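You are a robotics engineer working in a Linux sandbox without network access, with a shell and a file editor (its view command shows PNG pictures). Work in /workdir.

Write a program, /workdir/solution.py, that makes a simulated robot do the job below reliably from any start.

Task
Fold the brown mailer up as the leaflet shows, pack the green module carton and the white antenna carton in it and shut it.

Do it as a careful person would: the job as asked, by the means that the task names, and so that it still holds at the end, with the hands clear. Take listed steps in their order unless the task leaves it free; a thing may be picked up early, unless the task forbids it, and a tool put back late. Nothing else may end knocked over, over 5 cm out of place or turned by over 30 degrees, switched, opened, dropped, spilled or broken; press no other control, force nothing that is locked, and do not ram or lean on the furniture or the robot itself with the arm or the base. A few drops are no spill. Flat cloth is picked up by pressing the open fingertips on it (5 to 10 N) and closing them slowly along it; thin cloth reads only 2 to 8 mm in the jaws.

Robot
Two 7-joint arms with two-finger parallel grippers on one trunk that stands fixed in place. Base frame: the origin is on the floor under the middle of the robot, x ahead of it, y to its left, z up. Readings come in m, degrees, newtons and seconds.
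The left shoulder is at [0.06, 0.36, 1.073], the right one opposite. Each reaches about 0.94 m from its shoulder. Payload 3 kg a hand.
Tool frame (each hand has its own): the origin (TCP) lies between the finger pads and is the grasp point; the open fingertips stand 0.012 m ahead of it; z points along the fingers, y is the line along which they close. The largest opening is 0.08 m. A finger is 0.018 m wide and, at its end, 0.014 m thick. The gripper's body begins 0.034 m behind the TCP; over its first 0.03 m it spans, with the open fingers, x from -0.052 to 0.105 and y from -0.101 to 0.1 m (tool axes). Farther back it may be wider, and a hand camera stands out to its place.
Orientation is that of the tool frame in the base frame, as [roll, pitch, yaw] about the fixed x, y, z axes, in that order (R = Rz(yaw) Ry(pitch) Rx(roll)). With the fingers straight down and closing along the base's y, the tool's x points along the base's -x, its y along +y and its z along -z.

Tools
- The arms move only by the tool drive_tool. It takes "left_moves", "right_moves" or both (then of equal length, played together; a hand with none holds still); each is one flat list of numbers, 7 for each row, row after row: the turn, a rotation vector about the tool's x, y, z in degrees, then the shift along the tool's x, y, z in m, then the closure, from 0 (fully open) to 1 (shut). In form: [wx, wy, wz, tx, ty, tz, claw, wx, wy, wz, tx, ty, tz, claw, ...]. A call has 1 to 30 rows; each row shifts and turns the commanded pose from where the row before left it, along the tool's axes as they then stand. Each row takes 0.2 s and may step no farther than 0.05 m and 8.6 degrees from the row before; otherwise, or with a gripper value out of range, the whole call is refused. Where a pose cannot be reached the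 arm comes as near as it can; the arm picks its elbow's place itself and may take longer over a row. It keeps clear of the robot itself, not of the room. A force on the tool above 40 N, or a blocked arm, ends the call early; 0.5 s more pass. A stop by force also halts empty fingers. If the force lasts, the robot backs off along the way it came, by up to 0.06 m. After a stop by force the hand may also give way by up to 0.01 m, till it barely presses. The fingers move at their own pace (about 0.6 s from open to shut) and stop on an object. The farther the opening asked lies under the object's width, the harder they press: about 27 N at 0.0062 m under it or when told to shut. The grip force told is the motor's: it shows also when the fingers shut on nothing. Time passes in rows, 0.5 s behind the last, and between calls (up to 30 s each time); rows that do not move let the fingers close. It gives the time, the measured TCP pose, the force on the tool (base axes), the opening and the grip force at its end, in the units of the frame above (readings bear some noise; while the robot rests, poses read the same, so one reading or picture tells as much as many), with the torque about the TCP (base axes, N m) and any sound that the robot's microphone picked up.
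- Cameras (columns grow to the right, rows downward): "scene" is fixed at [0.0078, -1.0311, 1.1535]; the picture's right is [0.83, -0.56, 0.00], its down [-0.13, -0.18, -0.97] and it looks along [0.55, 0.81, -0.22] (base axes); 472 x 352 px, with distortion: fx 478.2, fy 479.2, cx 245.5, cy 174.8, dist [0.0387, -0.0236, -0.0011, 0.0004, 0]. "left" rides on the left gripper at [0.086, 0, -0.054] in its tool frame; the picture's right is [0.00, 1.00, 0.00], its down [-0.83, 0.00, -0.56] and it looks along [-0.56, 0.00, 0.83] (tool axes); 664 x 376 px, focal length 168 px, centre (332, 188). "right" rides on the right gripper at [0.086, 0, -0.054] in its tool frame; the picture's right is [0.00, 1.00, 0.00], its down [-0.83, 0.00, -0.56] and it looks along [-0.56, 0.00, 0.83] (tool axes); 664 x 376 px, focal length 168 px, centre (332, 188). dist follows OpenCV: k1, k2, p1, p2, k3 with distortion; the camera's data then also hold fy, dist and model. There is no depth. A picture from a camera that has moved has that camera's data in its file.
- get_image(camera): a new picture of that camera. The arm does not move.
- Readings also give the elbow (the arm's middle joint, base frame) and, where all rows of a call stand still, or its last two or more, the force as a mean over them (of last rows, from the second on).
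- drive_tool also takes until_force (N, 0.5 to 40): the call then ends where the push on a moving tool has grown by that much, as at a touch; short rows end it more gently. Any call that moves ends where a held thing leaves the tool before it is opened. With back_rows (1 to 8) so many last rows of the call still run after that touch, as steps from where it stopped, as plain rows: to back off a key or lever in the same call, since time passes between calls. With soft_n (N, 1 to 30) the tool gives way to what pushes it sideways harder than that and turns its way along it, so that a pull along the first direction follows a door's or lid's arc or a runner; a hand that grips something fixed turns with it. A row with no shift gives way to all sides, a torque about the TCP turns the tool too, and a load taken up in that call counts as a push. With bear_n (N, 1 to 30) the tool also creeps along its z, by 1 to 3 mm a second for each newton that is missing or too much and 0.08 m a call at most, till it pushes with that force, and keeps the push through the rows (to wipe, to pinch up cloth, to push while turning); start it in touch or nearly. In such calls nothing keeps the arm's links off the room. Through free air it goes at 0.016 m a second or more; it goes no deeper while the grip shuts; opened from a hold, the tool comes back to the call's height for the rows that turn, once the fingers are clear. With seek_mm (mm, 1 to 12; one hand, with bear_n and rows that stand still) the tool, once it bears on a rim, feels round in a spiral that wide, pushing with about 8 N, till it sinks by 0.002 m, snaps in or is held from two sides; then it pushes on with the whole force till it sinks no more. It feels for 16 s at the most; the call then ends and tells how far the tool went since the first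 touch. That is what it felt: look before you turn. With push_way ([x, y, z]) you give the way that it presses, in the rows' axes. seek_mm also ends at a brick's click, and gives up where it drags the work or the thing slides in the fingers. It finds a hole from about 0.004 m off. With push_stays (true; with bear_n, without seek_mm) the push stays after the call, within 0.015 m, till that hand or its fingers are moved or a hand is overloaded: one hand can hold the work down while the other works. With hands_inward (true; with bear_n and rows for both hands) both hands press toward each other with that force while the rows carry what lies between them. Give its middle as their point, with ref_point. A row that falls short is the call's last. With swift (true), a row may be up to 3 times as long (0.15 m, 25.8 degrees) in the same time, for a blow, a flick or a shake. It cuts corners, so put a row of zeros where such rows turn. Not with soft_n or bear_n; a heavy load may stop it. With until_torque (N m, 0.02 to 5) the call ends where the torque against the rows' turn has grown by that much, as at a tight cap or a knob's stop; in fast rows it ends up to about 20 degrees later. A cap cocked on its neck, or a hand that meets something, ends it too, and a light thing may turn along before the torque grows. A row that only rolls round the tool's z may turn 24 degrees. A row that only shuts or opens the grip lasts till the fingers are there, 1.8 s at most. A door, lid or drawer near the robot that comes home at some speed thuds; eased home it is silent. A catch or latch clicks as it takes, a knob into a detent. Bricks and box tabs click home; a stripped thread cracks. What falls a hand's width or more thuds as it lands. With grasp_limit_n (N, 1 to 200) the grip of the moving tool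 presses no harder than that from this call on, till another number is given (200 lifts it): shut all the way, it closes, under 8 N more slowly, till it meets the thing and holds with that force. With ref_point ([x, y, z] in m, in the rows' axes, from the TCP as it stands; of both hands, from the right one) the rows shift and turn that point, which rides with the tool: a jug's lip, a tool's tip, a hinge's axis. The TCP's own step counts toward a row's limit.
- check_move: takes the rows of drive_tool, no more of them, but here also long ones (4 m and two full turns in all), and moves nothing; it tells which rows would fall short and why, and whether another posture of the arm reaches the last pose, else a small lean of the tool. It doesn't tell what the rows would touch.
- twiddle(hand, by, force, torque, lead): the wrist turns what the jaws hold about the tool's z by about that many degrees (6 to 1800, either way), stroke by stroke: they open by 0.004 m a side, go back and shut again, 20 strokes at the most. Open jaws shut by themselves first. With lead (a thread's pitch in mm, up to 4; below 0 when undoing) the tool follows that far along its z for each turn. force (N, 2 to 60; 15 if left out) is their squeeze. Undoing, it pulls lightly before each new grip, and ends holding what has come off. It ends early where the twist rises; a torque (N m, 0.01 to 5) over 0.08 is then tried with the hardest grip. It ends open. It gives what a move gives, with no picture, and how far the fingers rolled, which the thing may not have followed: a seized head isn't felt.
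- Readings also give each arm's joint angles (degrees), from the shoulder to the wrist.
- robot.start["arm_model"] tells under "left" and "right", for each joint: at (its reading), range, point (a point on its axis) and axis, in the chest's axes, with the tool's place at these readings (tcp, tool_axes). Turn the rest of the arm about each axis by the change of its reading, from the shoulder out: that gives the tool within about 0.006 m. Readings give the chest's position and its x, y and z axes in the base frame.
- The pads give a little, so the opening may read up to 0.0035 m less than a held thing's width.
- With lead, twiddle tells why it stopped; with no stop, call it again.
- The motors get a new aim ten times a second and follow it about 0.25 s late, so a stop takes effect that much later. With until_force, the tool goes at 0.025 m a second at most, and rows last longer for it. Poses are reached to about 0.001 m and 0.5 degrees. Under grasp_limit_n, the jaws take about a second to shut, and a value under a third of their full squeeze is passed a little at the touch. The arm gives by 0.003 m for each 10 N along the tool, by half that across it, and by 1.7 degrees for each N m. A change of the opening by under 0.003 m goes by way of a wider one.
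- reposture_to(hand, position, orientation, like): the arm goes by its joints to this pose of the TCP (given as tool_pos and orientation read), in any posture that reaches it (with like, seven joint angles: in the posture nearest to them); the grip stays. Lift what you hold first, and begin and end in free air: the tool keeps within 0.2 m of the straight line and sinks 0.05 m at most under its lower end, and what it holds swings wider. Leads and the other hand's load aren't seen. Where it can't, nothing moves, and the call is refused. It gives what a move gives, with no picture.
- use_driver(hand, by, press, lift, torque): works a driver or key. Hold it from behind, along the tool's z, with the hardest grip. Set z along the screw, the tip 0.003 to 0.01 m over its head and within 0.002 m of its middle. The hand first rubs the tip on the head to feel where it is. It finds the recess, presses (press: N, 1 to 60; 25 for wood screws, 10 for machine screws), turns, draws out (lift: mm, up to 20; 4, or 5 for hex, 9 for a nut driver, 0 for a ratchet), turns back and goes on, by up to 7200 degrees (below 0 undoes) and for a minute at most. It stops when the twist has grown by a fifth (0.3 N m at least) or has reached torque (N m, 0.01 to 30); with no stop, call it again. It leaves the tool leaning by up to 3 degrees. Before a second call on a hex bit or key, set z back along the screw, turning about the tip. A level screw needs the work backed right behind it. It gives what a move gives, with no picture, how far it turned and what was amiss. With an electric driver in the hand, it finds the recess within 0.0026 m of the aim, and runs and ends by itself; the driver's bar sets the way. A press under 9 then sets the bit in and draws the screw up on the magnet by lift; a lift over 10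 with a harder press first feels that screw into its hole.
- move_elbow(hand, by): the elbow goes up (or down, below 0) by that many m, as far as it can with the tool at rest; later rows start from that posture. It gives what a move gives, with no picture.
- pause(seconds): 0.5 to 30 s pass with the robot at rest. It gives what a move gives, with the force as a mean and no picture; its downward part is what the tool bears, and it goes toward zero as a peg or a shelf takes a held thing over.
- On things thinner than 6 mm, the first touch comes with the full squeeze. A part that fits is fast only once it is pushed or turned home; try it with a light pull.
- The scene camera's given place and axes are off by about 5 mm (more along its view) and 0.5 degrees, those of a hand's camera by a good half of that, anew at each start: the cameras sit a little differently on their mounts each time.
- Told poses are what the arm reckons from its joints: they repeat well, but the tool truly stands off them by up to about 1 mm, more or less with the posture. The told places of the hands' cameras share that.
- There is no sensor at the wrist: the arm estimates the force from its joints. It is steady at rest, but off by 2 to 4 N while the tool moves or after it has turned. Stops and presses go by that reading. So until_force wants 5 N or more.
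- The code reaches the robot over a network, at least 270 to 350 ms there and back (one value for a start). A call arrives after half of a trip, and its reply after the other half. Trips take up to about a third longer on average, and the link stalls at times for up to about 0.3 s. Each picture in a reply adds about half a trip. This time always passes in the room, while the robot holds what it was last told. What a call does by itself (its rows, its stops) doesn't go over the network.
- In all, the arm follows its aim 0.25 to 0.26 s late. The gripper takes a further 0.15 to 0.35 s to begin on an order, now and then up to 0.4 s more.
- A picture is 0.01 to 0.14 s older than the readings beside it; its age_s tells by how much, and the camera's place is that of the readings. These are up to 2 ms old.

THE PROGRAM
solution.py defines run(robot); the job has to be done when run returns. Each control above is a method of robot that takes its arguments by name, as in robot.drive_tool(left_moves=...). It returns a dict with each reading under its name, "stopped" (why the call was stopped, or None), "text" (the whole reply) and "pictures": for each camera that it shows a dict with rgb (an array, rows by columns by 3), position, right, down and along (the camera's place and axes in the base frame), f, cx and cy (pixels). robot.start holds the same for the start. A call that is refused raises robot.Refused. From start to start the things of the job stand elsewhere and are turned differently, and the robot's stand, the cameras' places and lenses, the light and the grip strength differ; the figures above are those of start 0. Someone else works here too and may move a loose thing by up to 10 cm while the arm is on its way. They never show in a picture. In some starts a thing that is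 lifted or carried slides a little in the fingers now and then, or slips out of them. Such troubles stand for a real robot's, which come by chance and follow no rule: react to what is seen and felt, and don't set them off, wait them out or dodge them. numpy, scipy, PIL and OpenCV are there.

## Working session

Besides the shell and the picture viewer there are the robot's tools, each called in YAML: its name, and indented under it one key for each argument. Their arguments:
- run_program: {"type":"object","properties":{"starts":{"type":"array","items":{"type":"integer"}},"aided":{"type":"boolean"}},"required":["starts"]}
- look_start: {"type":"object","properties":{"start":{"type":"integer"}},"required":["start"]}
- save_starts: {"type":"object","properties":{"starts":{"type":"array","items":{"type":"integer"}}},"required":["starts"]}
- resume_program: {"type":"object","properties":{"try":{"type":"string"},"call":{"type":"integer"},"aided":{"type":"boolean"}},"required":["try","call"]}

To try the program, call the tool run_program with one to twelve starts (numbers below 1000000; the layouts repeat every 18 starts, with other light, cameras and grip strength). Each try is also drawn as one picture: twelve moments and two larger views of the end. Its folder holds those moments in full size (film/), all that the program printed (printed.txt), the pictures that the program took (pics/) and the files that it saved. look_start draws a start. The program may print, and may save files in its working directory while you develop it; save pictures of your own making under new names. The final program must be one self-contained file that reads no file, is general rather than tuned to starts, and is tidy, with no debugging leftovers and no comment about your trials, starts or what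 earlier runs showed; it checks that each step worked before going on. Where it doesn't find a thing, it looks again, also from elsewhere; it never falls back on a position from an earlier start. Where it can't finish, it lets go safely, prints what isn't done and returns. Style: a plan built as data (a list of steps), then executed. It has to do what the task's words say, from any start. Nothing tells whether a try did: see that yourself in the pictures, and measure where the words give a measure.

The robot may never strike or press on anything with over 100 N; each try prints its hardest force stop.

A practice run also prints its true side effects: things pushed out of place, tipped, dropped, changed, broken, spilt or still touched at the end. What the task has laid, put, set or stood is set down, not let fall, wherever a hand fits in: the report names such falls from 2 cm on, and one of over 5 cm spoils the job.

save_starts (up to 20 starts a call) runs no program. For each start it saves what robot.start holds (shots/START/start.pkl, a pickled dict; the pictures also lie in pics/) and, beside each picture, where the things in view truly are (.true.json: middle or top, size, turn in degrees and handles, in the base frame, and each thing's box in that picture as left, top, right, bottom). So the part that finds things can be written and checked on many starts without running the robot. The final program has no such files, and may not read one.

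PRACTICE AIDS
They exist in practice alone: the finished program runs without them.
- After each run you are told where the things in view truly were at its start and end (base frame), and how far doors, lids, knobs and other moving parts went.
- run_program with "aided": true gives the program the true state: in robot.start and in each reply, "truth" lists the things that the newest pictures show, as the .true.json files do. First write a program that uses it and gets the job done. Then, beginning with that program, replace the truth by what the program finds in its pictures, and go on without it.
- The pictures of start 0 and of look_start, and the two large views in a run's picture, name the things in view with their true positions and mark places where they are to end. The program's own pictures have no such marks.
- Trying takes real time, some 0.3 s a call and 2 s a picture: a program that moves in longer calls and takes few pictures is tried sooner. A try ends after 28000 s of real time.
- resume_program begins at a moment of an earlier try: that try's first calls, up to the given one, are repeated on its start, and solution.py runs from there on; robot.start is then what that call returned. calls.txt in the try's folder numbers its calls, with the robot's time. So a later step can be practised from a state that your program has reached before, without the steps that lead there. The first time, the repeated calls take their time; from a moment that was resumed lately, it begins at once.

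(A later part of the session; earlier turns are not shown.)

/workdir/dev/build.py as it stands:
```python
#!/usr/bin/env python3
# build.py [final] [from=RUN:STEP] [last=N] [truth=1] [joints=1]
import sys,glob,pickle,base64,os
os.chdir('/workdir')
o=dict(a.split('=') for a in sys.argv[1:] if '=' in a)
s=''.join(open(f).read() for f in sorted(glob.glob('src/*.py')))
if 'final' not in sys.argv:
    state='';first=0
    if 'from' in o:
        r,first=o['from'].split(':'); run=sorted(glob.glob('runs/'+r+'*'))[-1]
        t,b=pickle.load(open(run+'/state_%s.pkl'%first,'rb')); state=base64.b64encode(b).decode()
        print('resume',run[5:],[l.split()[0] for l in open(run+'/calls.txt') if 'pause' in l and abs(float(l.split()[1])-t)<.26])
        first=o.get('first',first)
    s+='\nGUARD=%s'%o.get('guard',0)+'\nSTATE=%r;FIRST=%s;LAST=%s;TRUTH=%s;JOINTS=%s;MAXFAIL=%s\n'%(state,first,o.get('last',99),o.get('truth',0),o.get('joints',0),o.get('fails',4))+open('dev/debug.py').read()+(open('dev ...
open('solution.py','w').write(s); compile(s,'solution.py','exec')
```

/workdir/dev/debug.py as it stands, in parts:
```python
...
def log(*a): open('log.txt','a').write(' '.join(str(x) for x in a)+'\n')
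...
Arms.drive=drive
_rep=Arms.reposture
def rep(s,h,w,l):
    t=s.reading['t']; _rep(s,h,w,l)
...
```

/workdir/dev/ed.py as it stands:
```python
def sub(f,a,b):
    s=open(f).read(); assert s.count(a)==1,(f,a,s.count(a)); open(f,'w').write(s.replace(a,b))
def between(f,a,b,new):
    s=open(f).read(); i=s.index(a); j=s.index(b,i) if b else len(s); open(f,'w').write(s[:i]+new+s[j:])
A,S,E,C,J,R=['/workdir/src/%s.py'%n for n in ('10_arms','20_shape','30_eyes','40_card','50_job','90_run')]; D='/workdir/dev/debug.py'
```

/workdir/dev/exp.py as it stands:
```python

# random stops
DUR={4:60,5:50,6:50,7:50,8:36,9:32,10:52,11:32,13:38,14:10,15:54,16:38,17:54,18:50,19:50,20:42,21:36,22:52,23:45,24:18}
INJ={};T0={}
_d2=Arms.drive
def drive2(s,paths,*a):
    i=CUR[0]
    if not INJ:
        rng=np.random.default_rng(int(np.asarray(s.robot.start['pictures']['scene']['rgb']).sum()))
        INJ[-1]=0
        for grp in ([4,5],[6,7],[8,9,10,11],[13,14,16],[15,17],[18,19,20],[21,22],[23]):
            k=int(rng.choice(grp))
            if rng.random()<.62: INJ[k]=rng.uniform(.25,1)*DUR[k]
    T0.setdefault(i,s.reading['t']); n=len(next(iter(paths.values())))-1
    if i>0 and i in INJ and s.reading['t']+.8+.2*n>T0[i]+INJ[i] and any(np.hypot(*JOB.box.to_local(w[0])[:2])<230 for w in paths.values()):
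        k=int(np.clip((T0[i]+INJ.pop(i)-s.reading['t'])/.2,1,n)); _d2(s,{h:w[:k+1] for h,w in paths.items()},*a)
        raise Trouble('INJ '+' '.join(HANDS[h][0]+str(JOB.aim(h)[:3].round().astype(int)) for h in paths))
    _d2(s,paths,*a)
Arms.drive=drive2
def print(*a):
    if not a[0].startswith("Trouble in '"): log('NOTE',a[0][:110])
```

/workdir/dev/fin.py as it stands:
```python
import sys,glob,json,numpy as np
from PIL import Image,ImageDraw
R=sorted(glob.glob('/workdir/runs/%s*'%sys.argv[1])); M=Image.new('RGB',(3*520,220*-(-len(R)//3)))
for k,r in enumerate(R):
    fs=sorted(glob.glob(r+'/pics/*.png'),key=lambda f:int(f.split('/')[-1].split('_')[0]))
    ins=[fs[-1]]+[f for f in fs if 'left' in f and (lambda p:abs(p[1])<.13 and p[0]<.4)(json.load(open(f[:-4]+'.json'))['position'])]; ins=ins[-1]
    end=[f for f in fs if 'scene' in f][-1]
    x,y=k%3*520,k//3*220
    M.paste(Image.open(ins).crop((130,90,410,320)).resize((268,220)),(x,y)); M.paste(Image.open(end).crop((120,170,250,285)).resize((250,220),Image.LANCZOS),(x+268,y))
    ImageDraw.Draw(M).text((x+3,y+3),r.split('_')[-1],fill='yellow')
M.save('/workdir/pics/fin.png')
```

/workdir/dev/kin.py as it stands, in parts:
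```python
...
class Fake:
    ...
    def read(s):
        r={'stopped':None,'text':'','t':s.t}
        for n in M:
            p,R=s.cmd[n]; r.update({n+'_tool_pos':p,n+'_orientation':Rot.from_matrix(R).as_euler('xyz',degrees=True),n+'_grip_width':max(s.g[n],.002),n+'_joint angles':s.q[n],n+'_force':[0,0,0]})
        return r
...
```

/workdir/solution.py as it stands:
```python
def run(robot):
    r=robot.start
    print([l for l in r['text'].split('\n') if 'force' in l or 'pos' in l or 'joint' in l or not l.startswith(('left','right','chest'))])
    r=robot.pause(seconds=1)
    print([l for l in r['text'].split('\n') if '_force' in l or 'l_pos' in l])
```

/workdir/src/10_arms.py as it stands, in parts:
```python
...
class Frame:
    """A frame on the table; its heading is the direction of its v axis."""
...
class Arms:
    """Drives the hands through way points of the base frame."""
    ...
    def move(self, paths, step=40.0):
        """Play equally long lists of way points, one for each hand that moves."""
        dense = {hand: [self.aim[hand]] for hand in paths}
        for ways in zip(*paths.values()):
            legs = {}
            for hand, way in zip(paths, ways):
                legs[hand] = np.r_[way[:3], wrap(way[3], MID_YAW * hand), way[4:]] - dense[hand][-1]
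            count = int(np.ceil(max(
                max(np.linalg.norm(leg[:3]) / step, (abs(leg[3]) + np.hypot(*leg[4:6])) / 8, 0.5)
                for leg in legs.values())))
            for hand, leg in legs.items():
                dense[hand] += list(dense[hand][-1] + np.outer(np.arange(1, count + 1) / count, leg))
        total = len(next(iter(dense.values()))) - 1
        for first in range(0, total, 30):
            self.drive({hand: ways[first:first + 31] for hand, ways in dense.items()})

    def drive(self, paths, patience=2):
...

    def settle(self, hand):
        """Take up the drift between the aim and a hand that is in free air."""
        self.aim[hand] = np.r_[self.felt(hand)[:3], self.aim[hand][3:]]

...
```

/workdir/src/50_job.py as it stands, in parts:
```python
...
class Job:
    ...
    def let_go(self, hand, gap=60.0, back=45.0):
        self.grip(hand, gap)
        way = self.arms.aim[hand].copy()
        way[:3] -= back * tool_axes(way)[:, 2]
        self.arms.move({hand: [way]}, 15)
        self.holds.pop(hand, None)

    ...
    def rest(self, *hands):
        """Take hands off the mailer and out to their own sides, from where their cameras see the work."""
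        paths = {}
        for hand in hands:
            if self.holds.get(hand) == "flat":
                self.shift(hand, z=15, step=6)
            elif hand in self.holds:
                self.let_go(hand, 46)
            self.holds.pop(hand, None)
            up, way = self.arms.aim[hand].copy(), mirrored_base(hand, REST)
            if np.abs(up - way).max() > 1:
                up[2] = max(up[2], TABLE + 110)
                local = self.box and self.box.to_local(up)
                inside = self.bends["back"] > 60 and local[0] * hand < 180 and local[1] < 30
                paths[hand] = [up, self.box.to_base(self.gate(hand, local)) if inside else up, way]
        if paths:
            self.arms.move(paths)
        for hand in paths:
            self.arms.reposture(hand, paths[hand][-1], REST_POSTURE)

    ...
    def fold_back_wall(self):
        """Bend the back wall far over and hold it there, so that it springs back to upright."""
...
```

resume_program:
  try: "082_start4017"
  call: 106

```text
start 4017: the program ran to its end; ended at 210 s after 1 calls; force stops 0; side effects: trial box left inner is still touched; picture: runs/089_start4017/film.png
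truly, at the start (base frame, m): brown mailer middle [0.592, -0.002, 0.741], turned 101.0 degrees; green module carton middle [0.584, 0.344, 0.749], turned 135.0 degrees; brown mailer inside top [0.588, -0.003, 0.743], turned 101.0 degrees; white antenna carton middle [0.583, -0.358, 0.749], turned 163.0 degrees; brown mailer left back ear middle [0.525, -0.14, 0.741], turned to 0.0 degrees (shut 90.0, open 0.0); brown mailer left lid wing middle [0.431, -0.146, 0.741], turned to 0.0 degrees (shut 90.0, open 0.0); brown mailer left inner wall middle [0.63, -0.198, 0.741], turned to 0.0 degrees (shut 90.0, open 0.0); brown mailer left wall top middle [0.624, -0.164, 0.741], turned to 0.0 degrees (shut 90.0, open 0.0); brown mailer left outer wall middle [0.617, -0.13, 0.741], turned to 0.0 degrees (shut 90.0, open 0.0); brown mailer right inner wall middle [0.554, 0.193, 0.741], turned to 0.0 degrees (shut 90.0, open 0.0); brown mailer right wall top middle [0.561, 0.16, 0.741], turned to 0.0 degrees (shut 90.0, open 0.0); brown mailer right front ear middle [0.659, 0.135, 0.741], turned to -0.0 degrees (shut 90.0, open 0.0); brown mailer right outer wall middle [0.568, 0.125, 0.741], turned to 0.0 degrees (shut 90.0, open 0.0); brown mailer right back ear middle [0.479, 0.101, 0.741], turned to 0.0 degrees (shut 90.0, open 0.0); brown mailer back wall middle [0.501, -0.02, 0.741], turned to -0.0 degrees (shut 90.0, open 0.0); brown mailer lid middle [0.411, -0.037, 0.741], turned to 0.0 degrees (shut 90.0, open 0.0)
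truly, at the end (base frame, m): brown mailer middle [0.466, 0.02, 0.741], turned -90.0 degrees; green module carton middle [0.584, 0.344, 0.749], turned 135.0 degrees; brown mailer inside top [0.47, 0.02, 0.743], turned -90.0 degrees; white antenna carton middle [0.583, -0.358, 0.749], turned 163.0 degrees; brown mailer left inner wall middle [0.467, 0.22, 0.741], turned to 0.3 degrees (shut 90.0, open 0.0); brown mailer left wall top middle [0.467, 0.185, 0.742], turned to -0.3 degrees (shut 90.0, open 0.0); brown mailer left outer wall middle [0.466, 0.15, 0.742], turned to 0.0 degrees (shut 90.0, open 0.0); brown mailer left front ear middle [0.386, 0.143, 0.765], turned to 0.1 degrees (shut 90.0, open 0.0); brown mailer left back ear middle [0.554, 0.142, 0.757], turned to 0.2 degrees (shut 90.0, open 0.0); brown mailer left lid wing middle [0.634, 0.13, 0.806], turned to 0.4 degrees (shut 90.0, open 0.0); brown mailer front wall middle [0.384, 0.021, 0.766], turned to 50.7 degrees (shut 90.0, open 0.0); brown mailer back wall middle [0.554, 0.02, 0.758], turned to 31.4 degrees (shut 90.0, open 0.0); brown mailer right inner wall middle [0.465, -0.179, 0.742], turned to -0.3 degrees (shut 90.0, open 0.0); brown mailer right lid wing middle [0.632, -0.091, 0.806], turned to 0.9 degrees (shut 90.0, open 0.0); brown mailer right wall top middle [0.465, -0.144, 0.742], turned to -0.4 degrees (shut 90.0, open 0.0); brown mailer right back ear middle [0.552, -0.102, 0.758], turned to 0.7 degrees (shut 90.0, open 0.0)
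truly, parts that move: brown mailer left back ear turns from 90 (shut) to 0 (open) degrees: 0 at the start, 0 to 0.2 on the way, 0.2 at the end; brown mailer left lid wing turns from 90 (shut) to 0 (open) degrees: 0 at the start, 0 to 0.4 on the way, 0.4 at the end; brown mailer left inner wall turns from 90 (shut) to 0 (open) degrees: 0 at the start, 0 to 0.6 on the way, 0.3 at the end; brown mailer left wall top turns from 90 (shut) to 0 (open) degrees: 0 at the start, -0.5 to 0 on the way, -0.3 at the end; brown mailer left outer wall turns from 90 (shut) to 0 (open) degrees: 0 at the start, -0.1 to 1.3 on the way, 0 at the end; brown mailer right inner wall turns from 90 (shut) to 0 (open) degrees: 0 at the start, -0.3 to 0.2 on the way, -0.3 at the end; brown mailer right wall top turns from 90 (shut) to 0 (open) degrees: 0 at the start, -0.4 to 0.3 on the way, -0.4 at the end; brown mailer right front ear turns from 90 (shut) to 0 (open) degrees: -0 at the start, -0 to 0.8 on the way, 0.8 at the end
['t: 208.3', 'left_tool_pos: [0.4654, 0.2146, 0.7578]', 'left_force: [-5.2, 2.4, 3.0]', 'left_gripper_force: 0.7', 'left_joint angles: [13.8, 23.9, 6.5, 142.6, 71.6, 18.9, -140.6]', 'right_tool_pos: [0.56, -0.3052, 0.9202]', 'right_force: [6.8, -1.8, -0.5]', 'right_gripper_force: 0.1', 'right_joint angles: [-29.9, 7.6, 31.9, 135.9, 25.7, 40.2, -108.6]', "right joints allow a turn about the tool's z of: [230.0, -100.0]", 'chest position: [-0.0001, 0.0003, 1.073]', 'stops so far: 1, the hardest at 40 N']
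['left_tool_pos: [0.4654, 0.2146, 0.7578]', 'left_force: [-4.7, 1.3, 1.9]', 'left_gripper_force: 0.2', 'right_tool_pos: [0.5598, -0.305, 0.9198]', 'right_force: [6.3, -2.3, -1.6]', 'right_gripper_force: 0.1']
```

resume_program:
  try: "082_start4017"
  call: 105

```text
start 4017: the program ran to its end; ended at 208 s after 1 calls; force stops 0; side effects: trial box left inner is still touched; picture: runs/090_start4017/film.png
truly, at the start (base frame, m): brown mailer middle [0.592, -0.002, 0.741], turned 101.0 degrees; green module carton middle [0.584, 0.344, 0.749], turned 135.0 degrees; brown mailer inside top [0.588, -0.003, 0.743], turned 101.0 degrees; white antenna carton middle [0.583, -0.358, 0.749], turned 163.0 degrees; brown mailer left back ear middle [0.525, -0.14, 0.741], turned to 0.0 degrees (shut 90.0, open 0.0); brown mailer left lid wing middle [0.431, -0.146, 0.741], turned to 0.0 degrees (shut 90.0, open 0.0); brown mailer left inner wall middle [0.63, -0.198, 0.741], turned to 0.0 degrees (shut 90.0, open 0.0); brown mailer left wall top middle [0.624, -0.164, 0.741], turned to 0.0 degrees (shut 90.0, open 0.0); brown mailer left outer wall middle [0.617, -0.13, 0.741], turned to 0.0 degrees (shut 90.0, open 0.0); brown mailer right inner wall middle [0.554, 0.193, 0.741], turned to 0.0 degrees (shut 90.0, open 0.0); brown mailer right wall top middle [0.561, 0.16, 0.741], turned to 0.0 degrees (shut 90.0, open 0.0); brown mailer right front ear middle [0.659, 0.135, 0.741], turned to -0.0 degrees (shut 90.0, open 0.0); brown mailer right outer wall middle [0.568, 0.125, 0.741], turned to 0.0 degrees (shut 90.0, open 0.0); brown mailer right back ear middle [0.479, 0.101, 0.741], turned to 0.0 degrees (shut 90.0, open 0.0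); brown mailer back wall middle [0.501, -0.02, 0.741], turned to -0.0 degrees (shut 90.0, open 0.0); brown mailer lid middle [0.411, -0.037, 0.741], turned to 0.0 degrees (shut 90.0, open 0.0)
truly, at the end (base frame, m): brown mailer middle [0.466, 0.02, 0.742], turned -90.0 degrees; green module carton middle [0.584, 0.344, 0.749], turned 135.0 degrees; brown mailer inside top [0.47, 0.02, 0.743], turned -90.0 degrees; white antenna carton middle [0.583, -0.358, 0.749], turned 163.0 degrees; brown mailer left inner wall middle [0.467, 0.22, 0.741], turned to 0.4 degrees (shut 90.0, open 0.0); brown mailer left wall top middle [0.467, 0.185, 0.742], turned to -0.4 degrees (shut 90.0, open 0.0); brown mailer left outer wall middle [0.466, 0.15, 0.742], turned to 0.0 degrees (shut 90.0, open 0.0); brown mailer front wall middle [0.384, 0.021, 0.766], turned to 50.7 degrees (shut 90.0, open 0.0); brown mailer right front ear middle [0.385, -0.101, 0.765], turned to 0.7 degrees (shut 90.0, open 0.0); brown mailer left front ear middle [0.386, 0.143, 0.765], turned to 0.1 degrees (shut 90.0, open 0.0); brown mailer left back ear middle [0.554, 0.142, 0.757], turned to 0.2 degrees (shut 90.0, open 0.0); brown mailer right outer wall middle [0.465, -0.11, 0.742], turned to 0.5 degrees (shut 90.0, open 0.0); brown mailer right wall top middle [0.465, -0.144, 0.742], turned to -0.4 degrees (shut 90.0, open 0.0); brown mailer back wall middle [0.554, 0.02, 0.758], turned to 31.3 degrees (shut 90.0, open 0.0); brown mailer right inner wall middle [0.465, -0.179, 0.742], turned to -0.3 degrees (shut 90.0, open 0.0); brown mailer right back ear middle [0.552, -0.102, 0.757], turned to 0.7 degrees (shut 90.0, open 0.0)
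truly, parts that move: brown mailer left back ear turns from 90 (shut) to 0 (open) degrees: 0 at the start, 0 to 0.2 on the way, 0.2 at the end; brown mailer left lid wing turns from 90 (shut) to 0 (open) degrees: 0 at the start, 0 to 0 on the way, 0 at the end; brown mailer left inner wall turns from 90 (shut) to 0 (open) degrees: 0 at the start, 0 to 0.6 on the way, 0.4 at the end; brown mailer left wall top turns from 90 (shut) to 0 (open) degrees: 0 at the start, -0.5 to 0 on the way, -0.4 at the end; brown mailer left outer wall turns from 90 (shut) to 0 (open) degrees: 0 at the start, -0.1 to 1.3 on the way, 0 at the end; brown mailer right inner wall turns from 90 (shut) to 0 (open) degrees: 0 at the start, -0.3 to 0.2 on the way, -0.3 at the end; brown mailer right wall top turns from 90 (shut) to 0 (open) degrees: 0 at the start, -0.4 to 0.3 on the way, -0.4 at the end; brown mailer right front ear turns from 90 (shut) to 0 (open) degrees: -0 at the start, -0 to 0.8 on the way, 0.7 at the end
['t: 204.9', 'left_tool_pos: [0.4656, 0.2145, 0.7573]', 'left_force: [-6.2, -0.5, 22.2]', 'left_gripper_force: 0.5', 'left_joint angles: [13.9, 24.1, 6.5, 142.5, 71.7, 18.9, -140.7]', 'right_tool_pos: [0.4024, -0.0382, 0.8395]', 'right_force: [7.9, -0.6, 0.5]', 'right_gripper_force: 0.1', 'right_joint angles: [5.5, 15.9, 34.8, 142.4, -20.5, 26.0, -31.8]', "right joints allow a turn about the tool's z of: [160.0, -200.0]", 'chest position: [-0.0003, -0.0001, 1.073]', 'stops so far: 1, the hardest at 40 N']
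['left_tool_pos: [0.4654, 0.2147, 0.7578]', 'left_force: [-4.5, 1.2, 1.6]', 'left_gripper_force: 0.2', 'right_tool_pos: [0.4024, -0.0381, 0.84]', 'right_force: [6.5, -1.1, -0.6]', 'right_gripper_force: 0.1']
```

```bash
cd /workdir && python3 - <<'E'
import re,glob,numpy as np,collections
pat=re.compile(r'([LR]) (-?\d+) (-?\d+) (-?\d+) (-?\d+) (-?\d+) (-?\d+) (\d+)(?: err \[([^\]]*)\])?')
C=collections.defaultdict(lambda:[0,0])
for f in sorted(glob.glob('runs/0[5-8]*/log.txt')):
    last={}
    for l in open(f):
        if l.startswith('FAIL') or 'stopped' in l: last={}; continue
        if not re.match(r'[\d.]+ [LR] ',l): continue
        ms=list(pat.finditer(l.split('|')[0]))
        hs=[m[1] for m in ms]
        for h in last:
            if h not in hs: last[h][2]+=1
        for m in ms:
            w=np.array(m.groups()[1:8],float); e=np.array((m[9] or '0 0 0').split(),float)[:3]
            if m[1] in last:
                w0,e0,n,t=last[m[1]]
                if np.linalg.norm(e0)>4 and n>0 and w[2]-w0[2]>10:
                    k=(int(abs(w0[0])),round(np.linalg.norm(e0)*4)/4); C[k][0]+=1
                    if e[2]>4: C[k][1]+=1; print(f[5:-8],t,m[1],w0[:3],e0,n,'->',e)
            last[m[1]]=[w,e,0,l.split()[0]]
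print(sorted((k,v) for k,v in C.items() if v[0]>1 or v[1]))
E
```

```text
[((50, 4.0), [3, 0]), ((50, 4.25), [8, 0]), ((50, 4.5), [14, 0]), ((50, 4.75), [25, 0]), ((50, 5.0), [31, 0]), ((50, 5.25), [23, 0]), ((50, 5.5), [11, 0]), ((50, 5.75), [4, 0]), ((58, 5.25), [4, 0]), ((58, 5.5), [3, 0]), ((58, 5.75), [14, 0]), ((58, 6.0), [9, 0]), ((58, 6.25), [3, 0]), ((60, 7.0), [3, 0]), ((60, 7.25), [3, 0]), ((60, 7.5), [5, 0]), ((60, 7.75), [19, 0]), ((60, 8.0), [17, 0]), ((60, 8.25), [8, 0]), ((60, 8.5), [3, 0]), ((66, 5.0), [3, 0]), ((66, 5.25), [3, 0]), ((66, 5.5), [5, 0]), ((66, 5.75), [11, 0]), ((66, 6.0), [15, 0]), ((66, 6.25), [13, 0]), ((66, 6.5), [7, 0]), ((190, 7.0), [4, 0]), ((190, 7.25), [6, 0]), ((190, 7.5), [24, 0]), ((190, 7.75), [39, 0]), ((190, 8.0), [42, 0]), ((190, 8.25), [5, 0]), ((222, 4.0), [2, 0])]
```

```bash
cd /workdir && python3 - <<'E'
exec(open('dev/ed.py').read())
sub(A,'''        """Play equally long lists of way points, one for each hand that moves."""
''','''        """Play equally long lists of way points, one for each hand that moves."""
        for hand in HANDS.keys() - paths.keys():
            self.keep_pressing(hand)
''')
sub(A,'''    def settle(self, hand):
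''','''    def keep_pressing(self, hand):
        """Press again with a hand that is aimed into the card but has given way."""
        felt, aim = self.felt(hand), self.aim[hand]
        depth = felt[2] - aim[2]
        if depth > 4 and self.reading[HANDS[hand] + "_force"][2] < 1.2 * depth:
            self.drive({hand: list(np.linspace(np.r_[felt[:3], aim[3:]], aim, 5))})

    def settle(self, hand):
''')
sub(J,'''                self.let_go(hand, 46)
''','''                self.let_go(hand, 80 if self.holds[hand] == "edge" else 46)
''')
sub(D,'''_rep=Arms.reposture
''','''_keep=Arms.keep_pressing
def keep(s,h):
    d=s.felt(h)[2]-s.aim[h][2]; f=s.reading[HANDS[h]+'_force'][2]
    if d>3.5 and f<2*d: log('   WEAK',h,'%.1f'%d,f)
    _keep(s,h)
Arms.keep_pressing=keep
_rep=Arms.reposture
''')
E
(cat src/[1-5]*.py; cat <<'E'
def run(robot):
    j=Job(robot); a=j.arms; j.box=j.work=Frame(465,20.5,0); j.bends.update(front=50,back=32)
    a.aim[LEFT][2]=738.4; j.holds[LEFT]='flat'
    d=Arms.drive
    def dr(s,p,*k): d(s,p,*k); print(list(p),s.reading['left_force'][2],s.felt(LEFT)[2].round(1),end='; ')
    Arms.drive=dr
    j.rest(RIGHT); j.fold_back_wall(); print(j.box.pose,j.bends['back'])
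E
) > solution.py
```

```text
(no output)
```

resume_program:
  try: "082_start4017"
  call: 105

```text
start 4017: the program ran to its end; ended at 280 s after 17 calls; force stops 0; side effects: trial box left inner is still touched; picture: runs/091_start4017/film.png
truly, at the start (base frame, m): brown mailer middle [0.592, -0.002, 0.741], turned 101.0 degrees; green module carton middle [0.584, 0.344, 0.749], turned 135.0 degrees; brown mailer inside top [0.588, -0.003, 0.743], turned 101.0 degrees; white antenna carton middle [0.583, -0.358, 0.749], turned 163.0 degrees; brown mailer left back ear middle [0.525, -0.14, 0.741], turned to 0.0 degrees (shut 90.0, open 0.0); brown mailer left lid wing middle [0.431, -0.146, 0.741], turned to 0.0 degrees (shut 90.0, open 0.0); brown mailer left inner wall middle [0.63, -0.198, 0.741], turned to 0.0 degrees (shut 90.0, open 0.0); brown mailer left wall top middle [0.624, -0.164, 0.741], turned to 0.0 degrees (shut 90.0, open 0.0); brown mailer left outer wall middle [0.617, -0.13, 0.741], turned to 0.0 degrees (shut 90.0, open 0.0); brown mailer right inner wall middle [0.554, 0.193, 0.741], turned to 0.0 degrees (shut 90.0, open 0.0); brown mailer right wall top middle [0.561, 0.16, 0.741], turned to 0.0 degrees (shut 90.0, open 0.0); brown mailer right front ear middle [0.659, 0.135, 0.741], turned to -0.0 degrees (shut 90.0, open 0.0); brown mailer right outer wall middle [0.568, 0.125, 0.741], turned to 0.0 degrees (shut 90.0, open 0.0); brown mailer right back ear middle [0.479, 0.101, 0.741], turned to 0.0 degrees (shut 90.0, open 0.0); brown mailer back wall middle [0.501, -0.02, 0.741], turned to -0.0 degrees (shut 90.0, open 0.0); brown mailer lid middle [0.411, -0.037, 0.741], turned to 0.0 degrees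 (shut 90.0, open 0.0)
truly, at the end (base frame, m): brown mailer middle [0.465, 0.02, 0.742], turned -91.0 degrees; green module carton middle [0.584, 0.344, 0.749], turned 135.0 degrees; brown mailer inside top [0.469, 0.02, 0.743], turned -91.0 degrees; white antenna carton middle [0.583, -0.358, 0.749], turned 163.0 degrees; brown mailer left inner wall middle [0.467, 0.22, 0.741], turned to 0.6 degrees (shut 90.0, open 0.0); brown mailer left wall top middle [0.467, 0.185, 0.741], turned to -0.5 degrees (shut 90.0, open 0.0); brown mailer left outer wall middle [0.466, 0.15, 0.742], turned to -0.0 degrees (shut 90.0, open 0.0); brown mailer left back ear middle [0.537, 0.14, 0.772], turned to -20.9 degrees (shut 90.0, open 0.0); brown mailer left front ear middle [0.386, 0.144, 0.765], turned to 0.1 degrees (shut 90.0, open 0.0); brown mailer left lid wing middle [0.525, 0.13, 0.865], turned to 0.4 degrees (shut 90.0, open 0.0); brown mailer back wall middle [0.526, 0.02, 0.773], turned to 90.6 degrees (shut 90.0, open 0.0); brown mailer front wall middle [0.384, 0.021, 0.766], turned to 50.4 degrees (shut 90.0, open 0.0); brown mailer right lid wing middle [0.522, -0.09, 0.865], turned to 1.4 degrees (shut 90.0, open 0.0); brown mailer lid middle [0.524, 0.02, 0.864], turned to 1.5 degrees (shut 90.0, open 0.0); brown mailer right inner wall middle [0.463, -0.179, 0.742], turned to -0.0 degrees (shut 90.0, open 0.0); brown mailer right back ear middle [0.535, -0.101, 0.772], turned to -20.9 degrees (shut 90.0, open 0.0)
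truly, parts that move: brown mailer left back ear turns from 90 (shut) to 0 (open) degrees: 0 at the start, -41.8 to 0.2 on the way, -20.9 at the end; brown mailer left lid wing turns from 90 (shut) to 0 (open) degrees: 0 at the start, 0 to 0.4 on the way, 0.4 at the end; brown mailer left inner wall turns from 90 (shut) to 0 (open) degrees: 0 at the start, 0 to 2.7 on the way, 0.6 at the end; brown mailer left wall top turns from 90 (shut) to 0 (open) degrees: 0 at the start, -0.6 to 2.9 on the way, -0.5 at the end; brown mailer left outer wall turns from 90 (shut) to 0 (open) degrees: 0 at the start, -0.1 to 2 on the way, -0 at the end; brown mailer right inner wall turns from 90 (shut) to 0 (open) degrees: 0 at the start, -0.3 to 0.2 on the way, -0 at the end; brown mailer right wall top turns from 90 (shut) to 0 (open) degrees: 0 at the start, -0.4 to 0.3 on the way, 0 at the end; brown mailer right front ear turns from 90 (shut) to 0 (open) degrees: -0 at the start, -0 to 0.8 on the way, 0.7 at the end
[-1] 23.9 746.2; [1] 23.2 746.2; [1] 23.2 746.2; [1] 23.2 746.2; [1] 22.8 746.2; [1] 24.1 746.2; [1] 24.3 746.2; [1] 23.7 746.2; [1] 23.3 746.2; [1] 23.4 746.2; [1] 23.8 746.2; [461.42437768  12.43283588  -1.10440338] 90.82385282238361
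```

```bash
cd /workdir && python3 dev/fin.py 082
```

```text
(no output)
```

View /workdir/pics/fin.png

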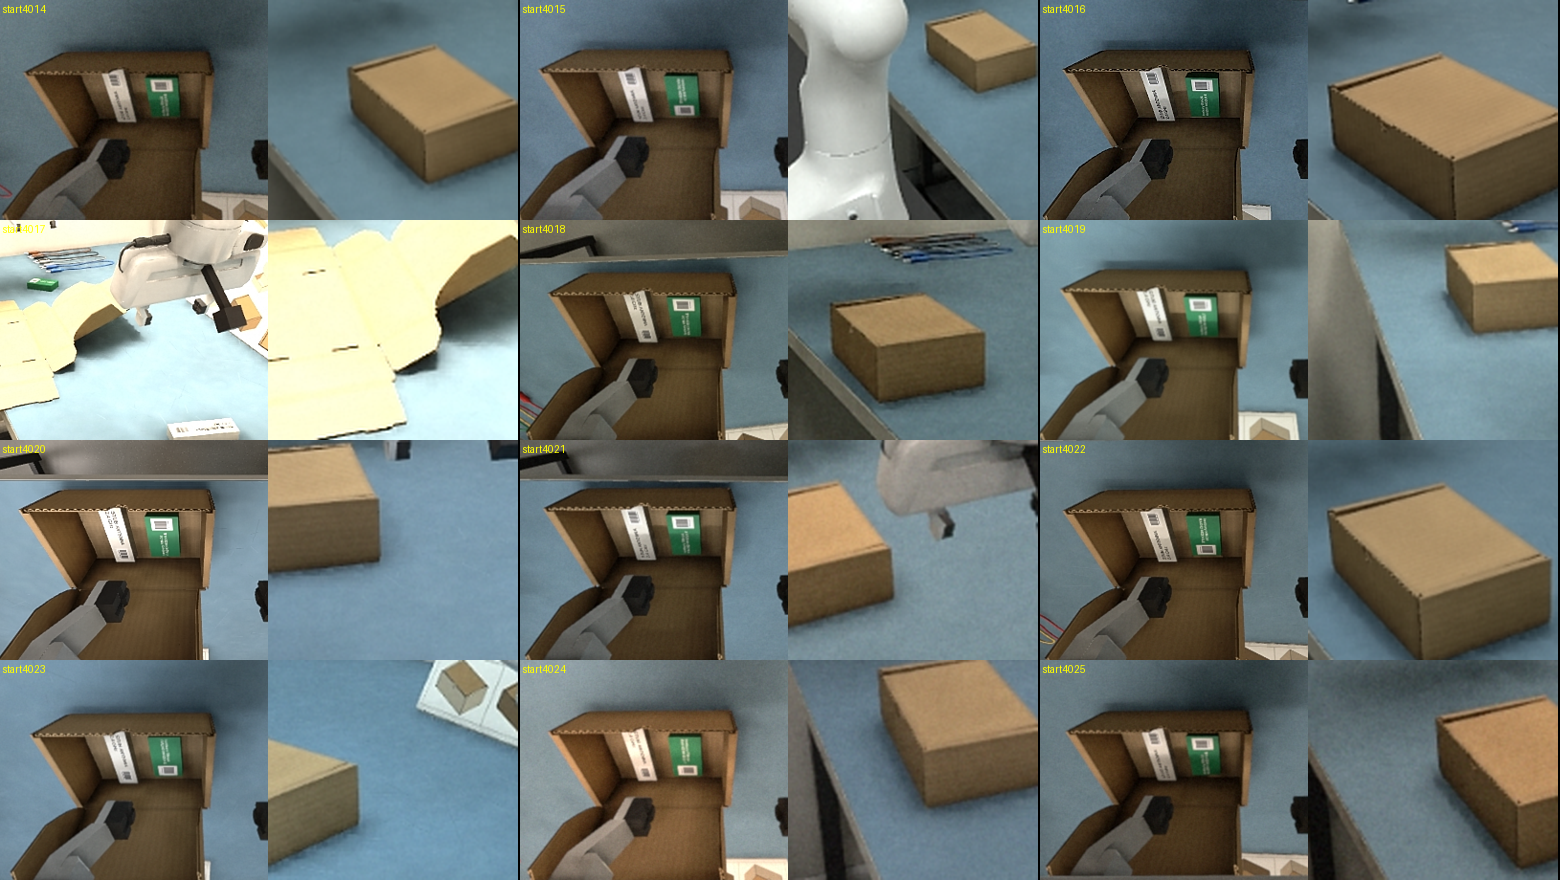

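```bash
cd /workdir
python3 dev/build.py fails=20
```

```text
(no output)
```

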